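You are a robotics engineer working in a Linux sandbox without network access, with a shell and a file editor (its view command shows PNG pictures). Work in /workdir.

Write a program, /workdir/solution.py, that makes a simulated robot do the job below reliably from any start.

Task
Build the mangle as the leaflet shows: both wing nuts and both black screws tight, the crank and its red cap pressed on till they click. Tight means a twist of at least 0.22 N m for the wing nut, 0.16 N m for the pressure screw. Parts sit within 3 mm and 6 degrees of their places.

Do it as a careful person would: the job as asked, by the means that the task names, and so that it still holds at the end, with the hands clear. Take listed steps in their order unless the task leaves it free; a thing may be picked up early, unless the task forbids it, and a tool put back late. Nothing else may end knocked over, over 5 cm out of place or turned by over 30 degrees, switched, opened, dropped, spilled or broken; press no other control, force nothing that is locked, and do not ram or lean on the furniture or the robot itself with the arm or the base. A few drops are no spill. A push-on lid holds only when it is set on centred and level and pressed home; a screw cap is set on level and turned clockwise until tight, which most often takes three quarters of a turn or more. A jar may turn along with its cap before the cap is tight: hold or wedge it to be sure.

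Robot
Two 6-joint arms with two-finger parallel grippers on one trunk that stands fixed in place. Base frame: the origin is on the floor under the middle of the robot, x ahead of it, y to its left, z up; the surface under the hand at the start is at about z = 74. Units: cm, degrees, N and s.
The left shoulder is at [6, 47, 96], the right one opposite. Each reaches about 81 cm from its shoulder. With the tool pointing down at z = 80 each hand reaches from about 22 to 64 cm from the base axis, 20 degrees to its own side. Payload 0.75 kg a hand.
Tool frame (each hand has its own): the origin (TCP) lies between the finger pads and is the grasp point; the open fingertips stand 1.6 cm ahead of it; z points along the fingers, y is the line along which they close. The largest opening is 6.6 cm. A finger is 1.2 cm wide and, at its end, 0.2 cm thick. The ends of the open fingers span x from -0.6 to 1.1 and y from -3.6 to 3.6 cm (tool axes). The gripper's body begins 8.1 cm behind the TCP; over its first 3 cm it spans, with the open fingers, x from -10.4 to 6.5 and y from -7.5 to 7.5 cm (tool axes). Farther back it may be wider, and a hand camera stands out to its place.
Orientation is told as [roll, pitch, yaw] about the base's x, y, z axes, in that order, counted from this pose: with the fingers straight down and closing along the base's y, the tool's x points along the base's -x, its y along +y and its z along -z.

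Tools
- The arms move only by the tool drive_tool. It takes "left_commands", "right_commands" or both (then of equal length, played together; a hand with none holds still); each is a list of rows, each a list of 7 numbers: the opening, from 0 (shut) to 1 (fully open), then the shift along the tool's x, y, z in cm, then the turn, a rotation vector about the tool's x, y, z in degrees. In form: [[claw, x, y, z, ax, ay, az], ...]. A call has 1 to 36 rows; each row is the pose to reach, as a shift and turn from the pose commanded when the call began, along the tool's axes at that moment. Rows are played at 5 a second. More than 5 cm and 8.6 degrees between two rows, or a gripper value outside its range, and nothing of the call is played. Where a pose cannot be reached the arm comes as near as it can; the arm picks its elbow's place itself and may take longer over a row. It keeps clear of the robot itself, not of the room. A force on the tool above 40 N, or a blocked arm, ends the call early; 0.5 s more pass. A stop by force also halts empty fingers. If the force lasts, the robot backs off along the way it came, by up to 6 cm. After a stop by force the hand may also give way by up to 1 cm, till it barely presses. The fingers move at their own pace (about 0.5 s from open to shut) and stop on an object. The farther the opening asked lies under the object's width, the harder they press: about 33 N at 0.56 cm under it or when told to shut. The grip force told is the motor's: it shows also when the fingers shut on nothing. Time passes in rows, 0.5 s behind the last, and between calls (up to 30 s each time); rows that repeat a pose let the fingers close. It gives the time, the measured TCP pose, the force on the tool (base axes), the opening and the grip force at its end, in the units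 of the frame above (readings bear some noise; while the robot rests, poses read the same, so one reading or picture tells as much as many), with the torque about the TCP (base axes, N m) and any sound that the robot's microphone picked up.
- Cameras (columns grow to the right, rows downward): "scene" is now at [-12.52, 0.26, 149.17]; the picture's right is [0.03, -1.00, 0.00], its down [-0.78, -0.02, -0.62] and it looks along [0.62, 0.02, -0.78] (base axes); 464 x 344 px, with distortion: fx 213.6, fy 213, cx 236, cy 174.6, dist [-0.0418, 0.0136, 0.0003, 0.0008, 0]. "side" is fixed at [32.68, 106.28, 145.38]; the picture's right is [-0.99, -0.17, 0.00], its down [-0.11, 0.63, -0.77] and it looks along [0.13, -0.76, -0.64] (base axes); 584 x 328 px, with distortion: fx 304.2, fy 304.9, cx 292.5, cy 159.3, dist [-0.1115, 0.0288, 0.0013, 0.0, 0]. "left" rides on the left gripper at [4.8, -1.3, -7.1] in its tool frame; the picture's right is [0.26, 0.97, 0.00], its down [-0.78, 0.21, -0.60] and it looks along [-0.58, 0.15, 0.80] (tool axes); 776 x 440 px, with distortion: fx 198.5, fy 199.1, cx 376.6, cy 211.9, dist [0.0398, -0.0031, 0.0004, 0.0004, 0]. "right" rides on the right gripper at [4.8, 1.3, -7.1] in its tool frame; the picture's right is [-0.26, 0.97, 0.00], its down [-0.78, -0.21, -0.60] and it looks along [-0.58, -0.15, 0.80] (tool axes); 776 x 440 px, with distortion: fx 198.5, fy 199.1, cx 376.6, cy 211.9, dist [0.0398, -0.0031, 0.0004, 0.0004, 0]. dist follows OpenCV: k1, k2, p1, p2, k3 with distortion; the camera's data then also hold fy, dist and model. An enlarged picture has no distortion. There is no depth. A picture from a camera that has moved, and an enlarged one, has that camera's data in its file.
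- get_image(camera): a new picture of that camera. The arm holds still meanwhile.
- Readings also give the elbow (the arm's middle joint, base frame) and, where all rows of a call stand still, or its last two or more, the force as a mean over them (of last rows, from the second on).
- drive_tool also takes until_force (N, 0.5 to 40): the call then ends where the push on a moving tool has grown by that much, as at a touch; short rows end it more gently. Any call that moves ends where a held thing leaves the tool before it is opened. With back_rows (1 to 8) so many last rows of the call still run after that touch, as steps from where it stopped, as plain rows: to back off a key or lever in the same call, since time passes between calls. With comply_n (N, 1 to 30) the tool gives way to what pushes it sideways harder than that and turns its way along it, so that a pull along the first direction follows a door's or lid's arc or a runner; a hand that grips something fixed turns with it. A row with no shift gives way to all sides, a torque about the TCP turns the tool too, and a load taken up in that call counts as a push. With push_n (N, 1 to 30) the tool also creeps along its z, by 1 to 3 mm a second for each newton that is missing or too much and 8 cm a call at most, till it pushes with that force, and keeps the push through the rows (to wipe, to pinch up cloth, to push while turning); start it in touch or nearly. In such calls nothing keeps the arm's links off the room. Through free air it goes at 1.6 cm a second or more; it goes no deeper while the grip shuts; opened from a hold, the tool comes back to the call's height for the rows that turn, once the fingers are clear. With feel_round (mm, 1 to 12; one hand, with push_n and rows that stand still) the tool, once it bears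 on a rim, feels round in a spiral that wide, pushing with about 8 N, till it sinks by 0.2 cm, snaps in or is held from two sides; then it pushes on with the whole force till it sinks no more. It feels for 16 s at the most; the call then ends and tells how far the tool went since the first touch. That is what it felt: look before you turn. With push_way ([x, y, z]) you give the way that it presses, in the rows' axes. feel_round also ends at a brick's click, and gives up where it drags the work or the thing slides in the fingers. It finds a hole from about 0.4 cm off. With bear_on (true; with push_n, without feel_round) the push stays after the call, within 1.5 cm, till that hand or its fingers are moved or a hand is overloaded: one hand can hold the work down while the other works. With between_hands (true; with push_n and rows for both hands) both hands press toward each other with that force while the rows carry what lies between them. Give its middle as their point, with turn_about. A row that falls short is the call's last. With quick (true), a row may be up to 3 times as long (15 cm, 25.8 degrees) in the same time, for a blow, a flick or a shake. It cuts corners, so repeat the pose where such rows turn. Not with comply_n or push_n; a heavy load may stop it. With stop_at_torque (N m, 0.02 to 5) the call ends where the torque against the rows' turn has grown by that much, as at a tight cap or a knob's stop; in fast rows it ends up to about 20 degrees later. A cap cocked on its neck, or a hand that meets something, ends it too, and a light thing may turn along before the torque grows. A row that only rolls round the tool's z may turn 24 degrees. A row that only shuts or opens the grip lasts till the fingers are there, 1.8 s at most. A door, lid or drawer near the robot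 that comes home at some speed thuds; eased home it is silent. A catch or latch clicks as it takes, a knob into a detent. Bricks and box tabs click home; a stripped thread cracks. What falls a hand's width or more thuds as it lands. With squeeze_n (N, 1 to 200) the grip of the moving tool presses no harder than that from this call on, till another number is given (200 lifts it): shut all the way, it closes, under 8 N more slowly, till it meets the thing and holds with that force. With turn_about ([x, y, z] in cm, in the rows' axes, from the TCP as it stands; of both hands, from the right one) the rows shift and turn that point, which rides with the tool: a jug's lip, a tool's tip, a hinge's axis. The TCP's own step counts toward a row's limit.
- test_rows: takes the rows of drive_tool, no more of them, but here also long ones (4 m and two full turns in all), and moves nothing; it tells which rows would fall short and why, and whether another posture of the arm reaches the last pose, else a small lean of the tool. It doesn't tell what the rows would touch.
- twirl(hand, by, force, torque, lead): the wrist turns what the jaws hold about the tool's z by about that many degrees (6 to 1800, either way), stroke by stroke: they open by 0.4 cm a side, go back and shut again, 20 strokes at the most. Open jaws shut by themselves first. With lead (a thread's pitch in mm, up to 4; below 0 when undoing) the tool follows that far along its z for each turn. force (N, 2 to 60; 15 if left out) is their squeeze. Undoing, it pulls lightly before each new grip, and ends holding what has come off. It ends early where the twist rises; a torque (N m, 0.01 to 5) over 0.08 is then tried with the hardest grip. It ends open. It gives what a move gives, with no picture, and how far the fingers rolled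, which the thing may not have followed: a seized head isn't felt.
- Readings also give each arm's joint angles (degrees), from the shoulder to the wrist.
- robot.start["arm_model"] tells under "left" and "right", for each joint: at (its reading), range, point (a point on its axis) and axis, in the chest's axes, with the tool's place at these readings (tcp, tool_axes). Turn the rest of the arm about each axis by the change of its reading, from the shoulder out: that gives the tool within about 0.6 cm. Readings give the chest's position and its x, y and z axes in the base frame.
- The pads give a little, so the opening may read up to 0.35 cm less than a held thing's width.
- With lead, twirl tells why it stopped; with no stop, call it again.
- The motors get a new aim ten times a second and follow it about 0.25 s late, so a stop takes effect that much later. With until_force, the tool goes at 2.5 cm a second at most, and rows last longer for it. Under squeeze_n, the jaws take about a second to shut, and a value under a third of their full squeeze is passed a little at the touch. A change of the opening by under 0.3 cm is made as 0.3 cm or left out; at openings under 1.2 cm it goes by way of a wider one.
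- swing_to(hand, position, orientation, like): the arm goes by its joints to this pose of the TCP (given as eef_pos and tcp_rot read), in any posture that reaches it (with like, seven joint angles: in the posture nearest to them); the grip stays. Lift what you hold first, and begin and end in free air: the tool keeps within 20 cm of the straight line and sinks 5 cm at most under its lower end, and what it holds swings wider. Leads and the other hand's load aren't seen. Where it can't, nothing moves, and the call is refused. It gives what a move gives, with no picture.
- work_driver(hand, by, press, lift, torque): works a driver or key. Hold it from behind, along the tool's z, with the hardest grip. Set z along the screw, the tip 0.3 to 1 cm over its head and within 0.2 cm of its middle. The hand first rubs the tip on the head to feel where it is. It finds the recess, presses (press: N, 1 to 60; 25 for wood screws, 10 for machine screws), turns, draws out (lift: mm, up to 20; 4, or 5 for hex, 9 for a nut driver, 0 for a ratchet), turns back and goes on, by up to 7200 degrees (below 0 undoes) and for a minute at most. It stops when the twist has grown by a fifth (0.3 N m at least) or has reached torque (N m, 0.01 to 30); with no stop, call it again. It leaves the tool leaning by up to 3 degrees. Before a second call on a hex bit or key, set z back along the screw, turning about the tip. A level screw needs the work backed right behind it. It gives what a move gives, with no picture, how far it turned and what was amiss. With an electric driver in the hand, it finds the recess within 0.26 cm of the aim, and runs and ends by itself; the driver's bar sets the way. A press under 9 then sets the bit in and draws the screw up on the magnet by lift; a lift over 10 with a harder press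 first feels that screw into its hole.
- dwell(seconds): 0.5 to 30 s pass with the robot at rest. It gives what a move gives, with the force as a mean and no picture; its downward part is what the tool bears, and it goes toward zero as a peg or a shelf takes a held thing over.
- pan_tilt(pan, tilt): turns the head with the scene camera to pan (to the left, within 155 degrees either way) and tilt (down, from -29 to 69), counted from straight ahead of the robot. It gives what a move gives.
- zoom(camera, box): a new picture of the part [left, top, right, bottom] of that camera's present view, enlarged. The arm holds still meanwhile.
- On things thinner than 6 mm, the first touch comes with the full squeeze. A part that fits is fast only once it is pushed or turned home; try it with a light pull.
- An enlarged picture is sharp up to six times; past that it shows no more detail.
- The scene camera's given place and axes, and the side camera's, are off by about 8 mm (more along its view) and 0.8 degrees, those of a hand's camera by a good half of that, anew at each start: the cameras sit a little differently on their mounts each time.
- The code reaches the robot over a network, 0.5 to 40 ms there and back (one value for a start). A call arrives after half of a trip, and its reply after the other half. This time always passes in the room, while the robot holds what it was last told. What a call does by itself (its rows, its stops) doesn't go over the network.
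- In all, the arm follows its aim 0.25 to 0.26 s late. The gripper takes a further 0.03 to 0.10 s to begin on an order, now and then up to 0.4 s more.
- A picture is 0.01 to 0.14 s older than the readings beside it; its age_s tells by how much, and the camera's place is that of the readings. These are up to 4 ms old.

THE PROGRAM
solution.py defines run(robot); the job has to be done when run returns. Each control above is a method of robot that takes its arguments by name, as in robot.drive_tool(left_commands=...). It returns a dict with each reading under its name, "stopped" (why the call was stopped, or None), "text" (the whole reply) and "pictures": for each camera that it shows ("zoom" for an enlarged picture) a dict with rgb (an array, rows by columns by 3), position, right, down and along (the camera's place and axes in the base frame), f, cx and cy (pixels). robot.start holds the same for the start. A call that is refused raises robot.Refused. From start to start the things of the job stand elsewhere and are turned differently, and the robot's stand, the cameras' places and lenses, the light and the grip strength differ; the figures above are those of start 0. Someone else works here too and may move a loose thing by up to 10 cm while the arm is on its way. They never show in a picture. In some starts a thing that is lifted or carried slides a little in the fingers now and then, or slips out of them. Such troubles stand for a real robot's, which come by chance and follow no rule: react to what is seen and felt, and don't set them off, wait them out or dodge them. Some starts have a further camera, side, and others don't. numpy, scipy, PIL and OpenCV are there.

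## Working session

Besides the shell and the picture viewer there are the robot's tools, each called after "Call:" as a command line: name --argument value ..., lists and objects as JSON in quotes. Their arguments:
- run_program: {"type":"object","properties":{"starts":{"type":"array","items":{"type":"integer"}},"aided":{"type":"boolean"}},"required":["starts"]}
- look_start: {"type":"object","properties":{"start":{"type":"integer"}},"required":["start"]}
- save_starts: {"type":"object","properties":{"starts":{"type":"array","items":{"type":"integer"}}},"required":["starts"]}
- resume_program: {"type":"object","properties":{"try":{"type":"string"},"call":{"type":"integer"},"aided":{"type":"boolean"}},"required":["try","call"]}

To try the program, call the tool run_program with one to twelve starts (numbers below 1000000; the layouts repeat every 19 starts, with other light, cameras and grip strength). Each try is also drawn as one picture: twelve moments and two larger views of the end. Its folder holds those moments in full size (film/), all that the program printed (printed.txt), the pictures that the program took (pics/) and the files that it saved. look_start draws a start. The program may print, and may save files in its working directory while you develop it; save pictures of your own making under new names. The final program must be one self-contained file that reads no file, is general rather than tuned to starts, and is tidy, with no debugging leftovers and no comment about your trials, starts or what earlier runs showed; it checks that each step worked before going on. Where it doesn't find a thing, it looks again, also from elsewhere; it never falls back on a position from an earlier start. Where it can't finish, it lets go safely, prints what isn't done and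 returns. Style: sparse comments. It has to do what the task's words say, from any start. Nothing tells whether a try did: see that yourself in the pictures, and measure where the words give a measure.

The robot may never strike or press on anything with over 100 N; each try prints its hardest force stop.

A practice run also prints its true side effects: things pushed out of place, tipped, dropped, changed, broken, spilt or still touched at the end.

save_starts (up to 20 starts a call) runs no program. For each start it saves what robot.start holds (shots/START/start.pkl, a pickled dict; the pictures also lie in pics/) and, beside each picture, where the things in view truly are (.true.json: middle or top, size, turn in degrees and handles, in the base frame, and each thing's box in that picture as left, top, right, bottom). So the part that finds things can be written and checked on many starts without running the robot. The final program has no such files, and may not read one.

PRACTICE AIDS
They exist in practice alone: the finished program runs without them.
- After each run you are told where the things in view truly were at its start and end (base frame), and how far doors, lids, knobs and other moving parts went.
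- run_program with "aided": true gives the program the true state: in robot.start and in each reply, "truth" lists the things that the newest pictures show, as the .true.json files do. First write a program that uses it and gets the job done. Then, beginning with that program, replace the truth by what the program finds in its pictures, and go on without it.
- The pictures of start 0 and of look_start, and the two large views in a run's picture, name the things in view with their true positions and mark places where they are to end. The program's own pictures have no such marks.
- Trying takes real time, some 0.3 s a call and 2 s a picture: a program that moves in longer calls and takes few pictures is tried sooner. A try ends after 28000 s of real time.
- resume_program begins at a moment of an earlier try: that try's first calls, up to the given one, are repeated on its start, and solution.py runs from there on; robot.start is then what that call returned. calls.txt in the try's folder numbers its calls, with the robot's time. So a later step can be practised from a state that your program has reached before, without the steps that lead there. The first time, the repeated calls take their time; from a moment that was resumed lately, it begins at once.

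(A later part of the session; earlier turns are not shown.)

View /workdir/pics/a.png

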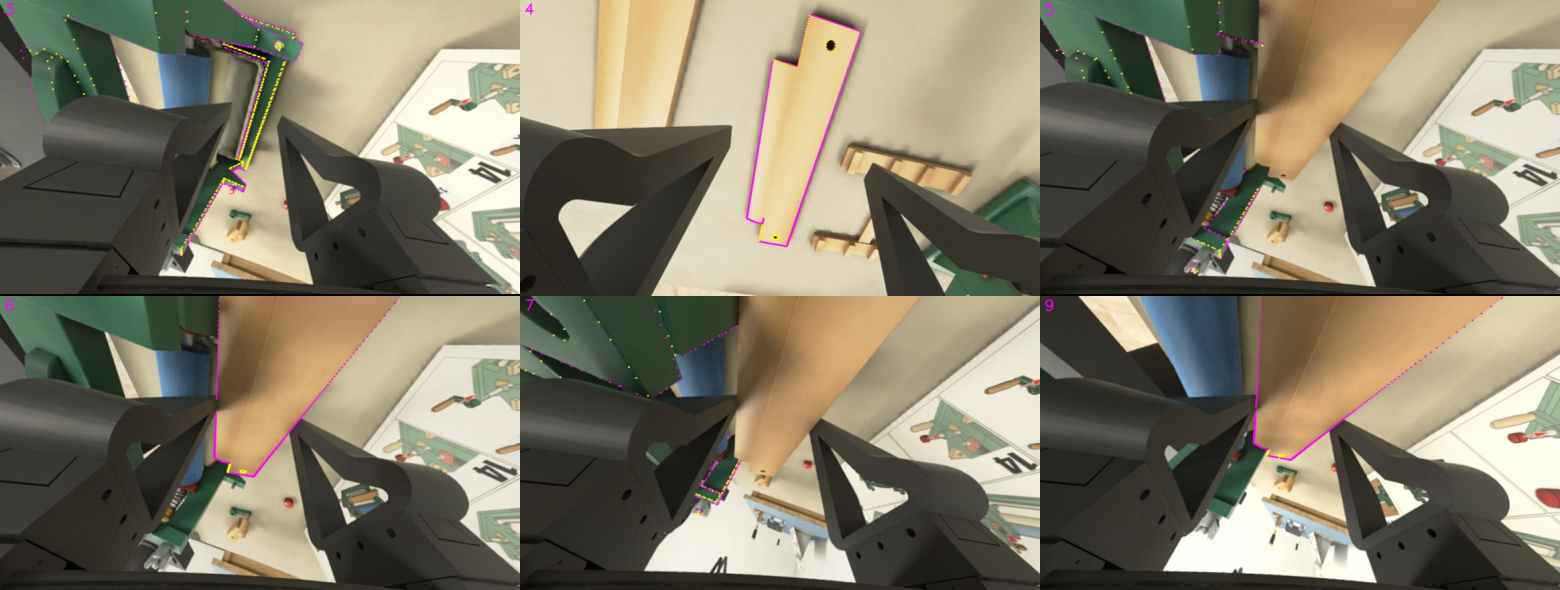

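```bash
cd /workdir/dev; wc -l *.py; cat job.py
```

```text
    38 an.py
   331 arm.py
    19 drive.py
     4 ed.py
    87 ex.py
   163 geo.py
   492 hands.py
    84 harness.py
   482 job.py
   307 job_old.py
    18 manual.py
    17 mosaic.py
     9 off.py
    73 pfit.py
    12 plot.py
   191 shapes.py
    18 sheet.py
     5 show.py
    22 t1.py
    34 t10.py
    32 t11.py
    55 t12.py
    30 t13.py
    18 t14.py
    47 t15.py
    15 t16.py
    30 t17.py
    15 t18.py
    13 t19.py
    16 t2.py
    11 t20.py
    18 t21.py
    45 t22.py
     9 t23.py
     8 t24.py
    19 t25.py
    10 t26.py
    10 t27.py
    58 t3.py
    10 t30.py
     9 t4.py
    13 t5.py
    24 t6.py
    38 t7.py
    10 t8.py
    11 t9.py
    21 truth.py
   433 vis.py
   223 walk.py
   321 world.py
  3978 total
from walk import *

# ---------------------------------------------------------------- putting a thing in

SIDES = (-1, 1)
PRESS_Z, RED_Z, SPRING_Z, BUTTON_Z, BAR_TOP, COLLAR_X = 10.4, 10.04, 12.24, 14.38, POST_TOP + BAR, 12.23
SCREW_LOOSE, SCREW_TIGHT, PITCH = 16.5, 16.0, 0.125


@dataclass
class Seat:
    """Where a thing goes in the frame. Along the way out: where it can first catch, where it is clear of all, and
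    how far it may fall. Across that way: the play to search in, and the points of the thing that have to be true.
    Where the thing would hide its seat, that is looked at from aside (toward the camera, and in the frame's axes)."""
    T: np.ndarray
    entry: float
    hover: float
    drop: float = 0.0
    play: tuple = (0.65, 0.65)
    points: tuple = ((0, 0, 0),)
    level: bool = False
    aside: tuple = None
    bite: float = 0.9


PAN_SEAT = Seat(shift(0, 0, FLOOR), 0.6, 3.0)


class Fitter(Walker):
    def loose(self, name):
        """The nearest thing of a kind that is not yet built in."""
        things = [t for t in self.world.all(name) if not t.within(self.world.frame)]
        if not things:
            raise Trouble(f'no {name} to be found')
        return min(things, key=lambda t: np.linalg.norm(t.T[:3, 3] - self.left.chain.base))

    def axes(self, seat):
        """The two directions across a seat's way out, and that way itself, in the base frame."""
        return self.world.frame.T[:3, [1, 2, 0] if seat.level else [0, 1, 2]].T

    def hovering(self, goal, seat):
        ahead, *offset = seat.aside or (0, 0, 0, 0)
        return pose(seat.hover * self.axes(seat)[2] + self.world.frame.T[:3, :3] @ offset) @ goal @ shift(ahead, 0, 0)

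    def seatings(self, thing, seat):
        """The grasps with which a thing can be put in: value, grasp, the thing's turn on its seat, the height to let go at."""
        arm, frame, out = self.fitter(thing), self.world.frame, self.axes(seat)[2]
        cloud = self.world.cloud([thing])
        found, known = [], {}
        for G in grasps(thing.name):
            period, opening = thing.kind.period, min(span(thing.name, G) + 0.6, OPEN)
            spins = np.arange(0, 360, period) if period else np.array([0, 180]) - yaw_of(G[:, 1:])
            for spin in spins:
                goal = frame.T @ seat.T @ turn(0, 0, spin) @ G
                key = (np.round(goal, 2) + 0.0).tobytes()
                if key not in known:
                    known[key] = None
                    qs = [arm.solve(T, slack=0.5) for T in (goal, self.hovering(goal, seat))]
                    if all(q is not None and abs(q[4]) > 12 for q in qs):
                        rooms = ((h, arm.room(raised(goal, h, out), cloud, opening)) for h in np.arange(0, seat.drop + 0.01, 0.2))
                        known[key] = next(((-0.6 * h + 0.3 * min(r[0], 1.5) - (qs[0][5] / 140) ** 2, h) for h, r in rooms
                                           if r[0] > 0.4 and r[1] > 0.08), None)
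                if known[key]:
                    found.append((known[key][0], G, spin, known[key][1]))
        return found

    def fetch(self, thing, seat, rehearse=False):
        """Takes a thing in a way that suits its seat; gives the seat for this grasp, or None if the grasp failed."""
        arm, seatings = self.fitter(thing), self.seatings(thing, seat)
        if not seatings:
            raise Trouble(f'no way to put in the {thing.name}')
        best = max(s[0] for s in seatings)
        seatings = [s for s in seatings if s[0] > best - 2.0]
        takes = self.bring(thing, list({id(s[1]): s[1] for s in seatings}.values()))
        _, G, opening, spin, height = max(((value + s[0], G, opening, *s[2:]) for value, G, opening in takes
                                           for s in seatings if s[1] is G), key=lambda option: option[0])
        seat = replace(seat, T=seat.T @ turn(0, 0, spin), drop=height)
        self.log(f'fetch {thing.name} lean {angle(G[:3, 2], -EZ):.0f} height {height:.1f}')  #DBG
        if rehearse:
            self.use(arm)
            arm.travel(self.hovering(self.world.frame.T @ seat.T @ G, seat), 4.0)
            self.locate(arm)
        return seat if self.take(arm, thing, G, opening) else None

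    def aim(self, thing, T):
        """The tool's pose that has a held thing at a place in the frame."""
        return self.world.frame.T @ T @ inv(thing.seat)

    def sight_in(self, arm, thing):
        """Finds the frame and the held thing in the hand's pictures."""
        sight = self.recall(arm) if thing.name == 'pan' else self.locate(arm)
        self.holds(arm, thing, sight if thing.kind.size > 5 else None)

    def height(self, arm, goal, out=EZ):
        return (arm.T - goal)[:3, 3] @ out

    def work_in(self, arm, goal, seat):
        """Feeds a thing in by short steps, and rubs it round wherever it is held up. True once it is past its entry."""
        a, b, out = self.axes(seat)
        sizes, aim = [1.0, 1.3], seat.entry - 0.3
        for _ in range(12):
            arm.line(raised(goal, aim, out), 0.25, False)
            height = self.height(arm, goal, out)
            self.log(f'  feed {aim - seat.entry:.2f} {self.axes(seat) @ (arm.T - raised(goal, seat.entry, out))[:3, 3]} {gap(arm.T, goal)[1]:.1f} f {self.axes(seat) @ arm.force}')  #DBG
            if height >= seat.entry - seat.bite and height > aim + (0.17 if arm.force @ out > 4 else 0.33):
                if not sizes:
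                    return False
                size = sizes.pop(0)
                arm.rub(raised(goal, aim, out), size * seat.play[0] * a, size * seat.play[1] * b)
                height = self.height(arm, goal, out)
                self.log(f'  rubbed {self.axes(seat) @ (arm.T - raised(goal, seat.entry, out))[:3, 3]} {gap(arm.T, goal)[1]:.1f} f {self.axes(seat) @ arm.force}')  #DBG
            if height < seat.entry - seat.bite:
                return True
            aim = min(height, seat.entry + 0.1) - 0.4
        return False

    def find_shaft(self, arm):
        """Where the end of the drive roller's shaft is across the frame."""
        frame, roller, end = self.world.frame, self.world.all('drive roller')[0], (15.0, 0, 0)
        sight = arm.look(apply(roller.T, end), 2.0)
        fit = self.world.track(sight, roller, spread(0.1, 0.15, 0.15, 0.02, 0.02, 0.02), 0.25)
        found = apply(inv(frame.T) @ sight.camera @ fit.T, end)
        self.log(f'shaft {fit.score:.2f} n {fit.count} {found}', sight, [roller], fit)  #DBG
        return found[1:] if fit.score > 0.3 else (0, DRIVE_Z)

    def thread(self, arm, thing, seat):
        """Brings a held thing to its seat, lines it up and works it in past its entry; gives the tool's goal or None."""
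        out, grasped = self.axes(seat)[2], inv(thing.seat)
        arm.travel(self.hovering(self.aim(thing, seat.T), seat))
        self.sight_in(arm, thing)
        if seat.level:
            seat.T[1:3, 3] = self.find_shaft(arm)
        for attempt in range(4):
            if (gap(inv(thing.seat), grasped) > np.array([0.6, 9])).any():
                return None
            if seat.aside and not attempt:
                arm.line(raised(self.aim(thing, seat.T), seat.entry + 2.2, out))
            arm.line(raised(self.aim(thing, seat.T), seat.entry + 0.7, out), 1.0)
            (self.holds if seat.aside else self.sight_in)(arm, thing)
            goal = self.aim(thing, seat.T)
            arm.settle(raised(goal, seat.entry + 0.3, out), 0.07, apply(thing.seat, seat.points), 4, out)
            self.log(f'  settle {arm.misses}')  #DBG
            self.truth(arm, thing)  #DBG
            if self.work_in(arm, goal, seat):
                self.truth(arm, thing)  #DBG
                return goal
        arm.line(raised(goal, seat.entry + 1.5, out))
        return None

    def lower(self, arm, goal, end, out=EZ):
        """Moves the tool in to a distance from a goal, in stages, as long as nothing holds it up."""
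        start = self.height(arm, goal, out)
        for height in np.linspace(start, end, math.ceil(max(start - end, 0) / 1.5) + 1)[1:]:
            arm.line(raised(goal, height, out), 0.4, False)
            self.log(f'  lower {height:.2f} {self.world.frame.T[:3, :3].T @ (arm.T - raised(goal, height, out))[:3, 3]} f {arm.force}')  #DBG
            if self.height(arm, goal, out) > height + 0.6:
                break

    def release(self, arm, thing, T, lift=None):
        """Lets go of a thing that belongs at T in the frame, and draws the hand up or back."""
        arm.relax()
        arm.grip(min(span(thing.name, inv(thing.seat)) + 0.7, OPEN))
        thing.attach(self.world.frame, T)
        arm.line(backed(arm.T, 4) if lift is None else self.above(arm, arm.T, lift))

    def seated(self, arm, thing, seat, turns=(0,)):
        """Checks in pictures that a thing sits at its seat; where it does not, finds how it lies."""
        T, out = thing.seat, EX if seat.level else EZ
        period = thing.kind.period if len(turns) > 1 else 0
        perches = [pose(h * out) @ T for h in np.linspace(0, seat.entry, 2 + int(seat.entry / 1.5))]
        for guesses in ([T @ turn(0, 0, a) for a in turns[1:]], [P @ turn(0, 0, a) for P in perches for a in turns]):
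            score = self.inspect(arm, thing, guesses)
            found = thing.seat @ turn(0, 0, yaw_of(inv(thing.seat) @ T) if period or not thing.kind.period else 0)
            off = np.abs(apply(found, thing.shape.vertices) - apply(T, thing.shape.vertices)).max()
            self.truth(arm, thing)  #DBG
            self.log(f'seated {thing.name} {score:.2f} off {off:.2f}')  #DBG
            if score > (0.3 if len(guesses) >= len(turns) else 0.38) and off < 0.65:
                thing.seat = pose(T[:3, 3], thing.seat[:3, :3]) if period else T
                return True
            if len(guesses) < len(turns):
                thing.seat = T
        if score > 0.3 or self.recover(thing):
            return False
        print(f'The {thing.name} is hard to see at its seat, and lies nowhere else.')
        thing.attach(self.world.frame, T)
        return True

    def put_back(self, arm, thing):
        """Sets a held thing down at a free place, to take it anew."""
        places, merits = self.free_places(thing)
        cloud, opening = self.world.cloud([thing]), min(span(thing.name, inv(thing.seat)) + 0.9, OPEN)
        for place in places[np.argsort(-merits)[:3000]]:
            if self.rate(arm, place @ inv(thing.seat), cloud, opening, hover=4.0) is not None:
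                return self.set_down(arm, thing, place, opening)
        raise Trouble(f'no place to set down the {thing.name}')

    def fit(self, name, seat, finish, adjust=None):
        """Takes a thing of a kind, works it into its seat and finishes there; begins anew where a step fails."""
        thing, plan = self.loose(name), None
        arm = self.fitter(thing)

        def action():
            nonlocal plan
            if plan is None or not thing.carried_by(arm):
                plan = self.fetch(thing, seat, seat.aside and not seat.level)
                if plan is None:
                    return False
                plan = adjust(thing, plan) if adjust else plan
            goal = None
            with suppress(Barred):
                goal = self.thread(arm, thing, plan)
            if goal is None:
                self.put_back(arm, thing)
                return False
            return finish(arm, thing, plan, goal)
        self.persist(thing, action, 'put in')

    def let_down(self, arm, thing, seat, goal):
        self.lower(arm, goal, seat.drop or -0.1)
        if self.height(arm, goal) > seat.drop + 0.8:
            arm.line(raised(goal, seat.hover))
            return False
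        self.release(arm, thing, seat.T, max(seat.hover - seat.drop - 2, 3))
        if seat.aside:
            arm.line(self.hovering(goal, replace(seat, hover=seat.hover + 2)))
        return self.seated(arm, thing, seat)

    def press(self, arm, goal, out, most):
        """Pushes toward a goal, harder and harder, till it clicks."""
        with suppress(Bump):
            for force in range(6, most + 1, 3):
                if arm.clicks or self.height(arm, goal, out) < -0.7:
                    break
                arm.push(raised(goal, self.height(arm, goal, out) - 0.1, out), -out, force)
                self.log(f'  push {force} {self.world.frame.T[:3, :3].T @ (arm.T - goal)[:3, 3]} {gap(arm.T, goal)[1]:.1f} f {self.world.frame.T[:3, :3].T @ arm.force}')  #DBG
        arm.push(arm.T, -out, 0)

    def press_home(self, arm, thing, seat, goal):
        """Presses a thing on the shaft; where the pads would slip first, the fingertips press on its face."""
        out, arm.clicks = self.axes(seat)[2], 0
        face, narrow = (HUB, 1.7) if thing.name == 'crank' else (thing.kind.high[2], 0.0)
        tips = raised(goal, face - apply(inv(thing.seat), FINGERS[0].vertices)[:, 2].min(), out)
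        self.lower(arm, goal, 0.3, out)
        self.press(arm, goal, out, 18)
        self.release(arm, thing, seat.T)
        for _ in range(2):
            if not arm.clicks:
                arm.grip(narrow)
                arm.line(raised(tips, 1.2, out))
                arm.settle(raised(tips, 0.8, out), 0.1, tries=3, up=out)
                self.lower(arm, tips, 0.1, out)
                self.press(arm, tips, out, 39)
                arm.line(backed(arm.T, 3))
        return arm.clicks > 0

    def wind(self, thing, stroke, wide, tight, regrip, limit):
        """Turns a held nut or screw stroke by stroke till it is tight; gives the turns that this took, or None."""
        arm, idle, turned = self.left, [], 0.0
        start = arm.chain.sign * arm.q[5]

        def done():
            return arm.chain.sign * arm.q[5] - start

        while turned < 360 * limit:
            if arm.roll(stroke - done(), stop_at_torque=0.45 * tight)['stopped']:
                arm.grip(0, 40)
                for _ in range(12):
                    arm.send([arm.command @ turn(0, 0, 2.5)] * 2)
                    twist_now = arm.moment[2] - np.median(idle or [0.08])
                    self.log(f'  step {done():.1f} {twist_now:.2f} f {arm.force} o {arm.opening}')  #DBG
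                    if twist_now > 1.4 * tight:
                        return (turned + done()) / 360
                if done() < stroke - 20:
                    continue
            else:
                idle = (idle + [arm.moment[2]])[:5]
            self.log(f'  stroke {turned + done():.0f} m {arm.moment[2]} f {arm.force} o {arm.opening} {arm.T[:3, 3] - regrip(turned / 360)}')  #DBG
            back = stroke * round(done() / stroke)
            turned, start = turned + done(), start + done() - back
            if abs(arm.force[2]) > 4:
                arm.relax()
            arm.grip(wide)
            arm.roll(-back)
            goal = pose(regrip(turned / 360), arm.T[:3, :3])
            if arm.miss(goal, [(0, 0, 0)]) > 0.2:
                arm.settle(goal, 0.15, tries=2)
            arm.grip(0, 15)
        return None

    def rolled(self, T, angle):
        """A pose turned about the tool's axis so that the left arm's last joint is at an angle."""
        arm = self.left
        P = next(P for P in (T, T @ turn(0, 0, 90)) if arm.solve(P) is not None)
        return P @ turn(0, 0, angle - arm.chain.sign * arm.solve(P)[5])

    def truth(self, arm, thing):  #DBG
        items = arm.reply.get('truth', [])  #DBG
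        if items:  #DBG
            mid = apply(thing.T, (thing.kind.low + thing.kind.high) / 2) + (self.world.frame.T[:3, 3] * (-1, -1, 0))  #DBG
            frame = [x['centre'] for x in items if 'frame' in x['name']]  #DBG
            for x in items:  #DBG
                off = np.array(x['centre']) - np.array(frame[0]) * (1, 1, 0) - mid if frame else np.ones(3) * 9  #DBG
                if np.linalg.norm(off) < 1.5 and abs(max(x['size']) - max(thing.kind.high - thing.kind.low)) < 0.4:  #DBG
                    self.log(f'     truth {x["name"]} off {self.world.frame.T[:3, :3].T @ off} yaw {x["yaw"]} tilt {x["tilt"]}')  #DBG


# ---------------------------------------------------------------- the leaflet's steps

class Job(Fitter):
    def prepare(self):
        frame, bar, pan = self.world.frame, self.loose('top bar'), self.loose('pan')
        ahead = state_of(frame.T) - (max(frame.T[0, 3] - 35, 0), 0, 0)
        self.park(bar, ahead)
        if not self.seatings(pan, PAN_SEAT):
            self.bring(pan, grasps('pan'))
            self.park(pan, ahead)
            self.walk_frame()

    def put_pan(self):
        """The pan goes in by one corner first, which finds the corner of the rim."""
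        arm, frame, pan, plan = self.left, self.world.frame, self.loose('pan'), None

        def action():
            nonlocal plan
            if plan is None or not pan.carried_by(arm):
                plan = self.fetch(pan, PAN_SEAT, rehearse=True)
                if plan is None:
                    return False
            arm.travel(self.aim(pan, shift(0, -14, 3) @ plan.T))
            self.sight_in(arm, pan)
            k = np.sign((plan.T @ inv(pan.seat))[0, 2])
            corner = shift(k * 8.5, -5, FLOOR)

            def at(inward, height, tilt):
                lean = corner @ turn(4.5 * tilt, 3.2 * k * tilt, 0) @ inv(corner)
                return self.aim(pan, shift(-k * inward, inward, height) @ lean @ plan.T)
            arm.trace([shift(*-y * frame.T[:3, 1]) @ at(0.45, 1.8, 1) for y in np.linspace(13, 0, 7)])
            self.sight_in(arm, pan)
            arm.settle(at(0.45, 0.9, 1), 0.15, tries=2)
            for step in ((0.45, 0.0, 1), (-0.5, 0.0, 1), (-0.5, -0.1, 0)):
                arm.trace([blend(arm.T, at(*step), s) for s in (0.25, 0.5, 0.75, 1)], False)
                self.log(f'  pan {step} {frame.T[:3, :3].T @ (arm.T - at(0, 0, step[2]))[:3, 3]} f {arm.force}')  #DBG
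            self.release(arm, pan, plan.T, 4.0)
            done = self.seated(arm, pan, plan)
            arm.line(shift(*-12 * frame.T[:3, 1]) @ arm.T)
            return done
        self.persist(pan, action, 'put in')

    def put_pair(self, name, z, *args, **options):
        for k in SIDES:
            self.fit(name, Seat(shift(k * WALL_X, 0, z), *args, **options), self.let_down)

    def put_brass(self):
        self.put_pair('brass bearing', SLOT_FOOT, POST_TOP - SLOT_FOOT, 16.0, 6.0, (0.65, 0.2))

    def put_rollers(self):
        def finish(arm, roller, seat, goal):
            """The drive roller is left at the stop against which the crank will press it."""
            self.lower(arm, goal, 0.1)
            goal = pose(-0.3 * self.axes(seat)[0]) @ goal
            arm.line(raised(goal, 0.1), 0.15, False)
            return self.let_down(arm, roller, replace(seat, T=shift(-0.3, 0, 0) @ seat.T), goal)
        self.fit('drive roller', Seat(shift(0.07, 0, DRIVE_Z), 1.3, 15.5, play=(0.65, 0.1)), finish)
        self.fit('blue roller', Seat(shift(0, 0, PRESS_Z), 2.5, 11.5, play=(0.3, 0.5)), self.let_down)

    def put_red(self):
        self.put_pair('red bearing', RED_Z, POST_TOP - RED_Z, 10.6, 2.4, (0.65, 0.2))

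    def put_springs(self):
        self.put_pair('spring', SPRING_Z, 1.2, 8.4, 0.6, (0.45, 0.45), bite=0.55)

    def put_buttons(self):
        self.put_pair('button', BUTTON_Z, 0.72, 6.3, 0.4, (0.45, 0.45), bite=0.4)

    def put_bar(self):
        frame, studs = self.world.frame, [(k * WALL_X, k * STUD_Y, 0) for k in SIDES]
        self.fit('top bar', Seat(shift(0, 0, POST_TOP), STUD_TOP - POST_TOP, 6.0, points=studs, aside=(7, 0, -6.5, 0)), self.let_down)
        frame.shape, frame.merged = TOPPED_FRAME, self.world.all('top bar')

    def put_nuts(self):
        frame = self.world.frame

        def adjust(nut, seat):
            yaw = yaw_of(inv(frame.T) @ self.rolled(self.aim(nut, seat.T), -90) @ nut.seat)
            return replace(seat, T=flat(*seat.T[:3, 3], yaw))

        def finish(arm, nut, seat, goal):
            arm.line(raised(goal, 0.45), 0.25, False)
            turns = self.wind(nut, 180, 4.2, 0.22, lambda n: apply(frame.T @ seat.T, (0, 0, 0.5 + TIP)), 9)
            self.log(f'turns {turns}')  #DBG
            self.release(arm, nut, flat(*seat.T[:3, 3], yaw_of(inv(frame.T) @ nut.T) + 30), 4.0)
            return self.seated(arm, nut, seat, (0, -20, 20))
        for k in SIDES:
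            self.fit('wing nut', Seat(shift(k * WALL_X, k * STUD_Y, BAR_TOP), STUD_TOP - BAR_TOP, 5.0, play=(0.45, 0.45), bite=0.7), finish, adjust)

    def plan_carry(self, screw, holes):
        """The arm, the grasp and the seat for standing a screw in the first of some holes that can be reached."""
        frame, cloud = self.world.frame, self.world.cloud([screw])
        every = [(value, arm, G, opening) for arm in (self.left, self.right) for lean in LEANS + (54, 62)
                 for value, G, opening in self.options(arm, screw, shifting_grasps('screw', screw.T, lean))
                 if arm.solve(raised(screw.T @ G, 4), slack=0.8) is not None]
        for hole in holes:
            found = []
            for value, arm, G, opening in every:
                for spin in range(0, 360, 20):
                    T = hole @ turn(0, 0, spin)
                    there = self.rate(arm, frame.T @ T @ G, cloud, opening, hover=4.0)
                    if there is not None and arm.solve(raised(frame.T @ T @ G, 4.5), slack=1) is not None:
                        found.append((value + there + (arm is self.left), arm, G, opening, T))
            if found:
                return max(found, key=lambda f: f[0])[1:]
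        raise Trouble('no way to bring the screw to the bar')

    def stand_screw(self, screw, holes):
        """Leaves a screw standing in the first of some holes; it goes by way of another if no arm reaches that far."""
        arm, T = None, None

        def action():
            nonlocal arm, T
            if arm is None or not screw.carried_by(arm):
                arm, G, opening, T = self.plan_carry(screw, holes)
                self.log(f'carry by {arm.side} lean {angle(G[:3, 2], -EZ):.0f} to {T[:3, 3]}')  #DBG
                if not self.take(arm, screw, G, opening):
                    return False
            seat = Seat(T, BAR_TOP - SCREW_LOOSE, 4.2, play=(0.45, 0.45), bite=0.7)
            goal = self.thread(arm, screw, seat)
            if goal is None:
                return False
            self.lower(arm, goal, -0.1)
            self.release(arm, screw, T, 3.0)
            return self.seated(arm, screw, seat, (0, -20, 20)) and gap(T, holes[0])[0] < 1
        self.persist(screw, action, 'put in')

    def tighten_screw(self, screw):
        arm, frame = self.left, self.world.frame
        foot = screw.seat[:3, 3]

        def knob(turns):
            return apply(frame.T, foot + (0, 0, KNOB_Z + 0.1 + TIP - PITCH * min(turns, 4)))

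        def action():
            self.use(arm)
            T = self.rolled(pose(knob(0), DOWN), -120)
            arm.travel(backed(T, 5), 4.6)
            self.locate(arm)
            T = pose(knob(0), T[:3, :3])
            arm.line(backed(T, 1.5))
            arm.settle(T, 0.1, tries=3)
            arm.grip(0, 15)
            screw.attach(arm, inv(arm.T) @ screw.T)
            arm.line(raised(arm.T, -0.2))
            turns = self.wind(screw, 240, 4.4, 0.16, knob, 8)
            self.log(f'turns {turns}')  #DBG
            self.release(arm, screw, flat(*foot[:2], SCREW_TIGHT, yaw_of(inv(frame.T) @ screw.T)), 4.0)
            return self.seated(arm, screw, Seat(screw.seat, 0.5, 4.0), (0, -20, 20))
        self.persist(screw, action, 'tighten')

    def put_screws(self):
        holes = [shift(k * WALL_X, 0, SCREW_LOOSE) for k in SIDES]
        for n in range(2):
            screw = self.loose('screw')
            self.stand_screw(screw, holes[n:])
            self.tighten_screw(screw)

    def put_boards(self):
        """A board is set on its pins with the tongue raised, so that the hand keeps clear of the rollers and the bar."""
        for k in (1, -1):
            T, holes = flat(0, k * BRACKET_PIN_Y, BRACKET_TOP, 90 + 90 * k), [(j * WALL_X, 0, 0) for j in SIDES]

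            def finish(arm, board, seat, goal):
                self.holds(arm, board)  #DBG
                self.release(arm, board, T)
                arm.line(self.hovering(goal, replace(seat, hover=7.0)))
                return self.seated(arm, board, seat)
            self.fit('board', Seat(T @ shift(0, 0, 0.7) @ turn(16, 0, 0), 0.85, 4.0, 0.4, (0.9, 0.45), holes, aside=(6, 0, 1.5 * k, 0), bite=0.55), finish)

    def put_crank(self):
        self.fit('crank', Seat(shift(COLLAR_X, 0, DRIVE_Z) @ turn(0, 90, 0), 3.1, 6.5, play=(0.5, 0.6), level=True, aside=(0, 0, 2, 1.5)), self.press_home)

    def put_cap(self):
        T = shift(COLLAR_X + HUB, 0, DRIVE_Z) @ turn(0, 90, 0) @ turn(0, 0, 90)
        self.fit('cap', Seat(T, 1.45, 5.0, play=(0.5, 0.6), level=True, aside=(0, 0, 0, 2.5), bite=0.7), self.press_home)
```

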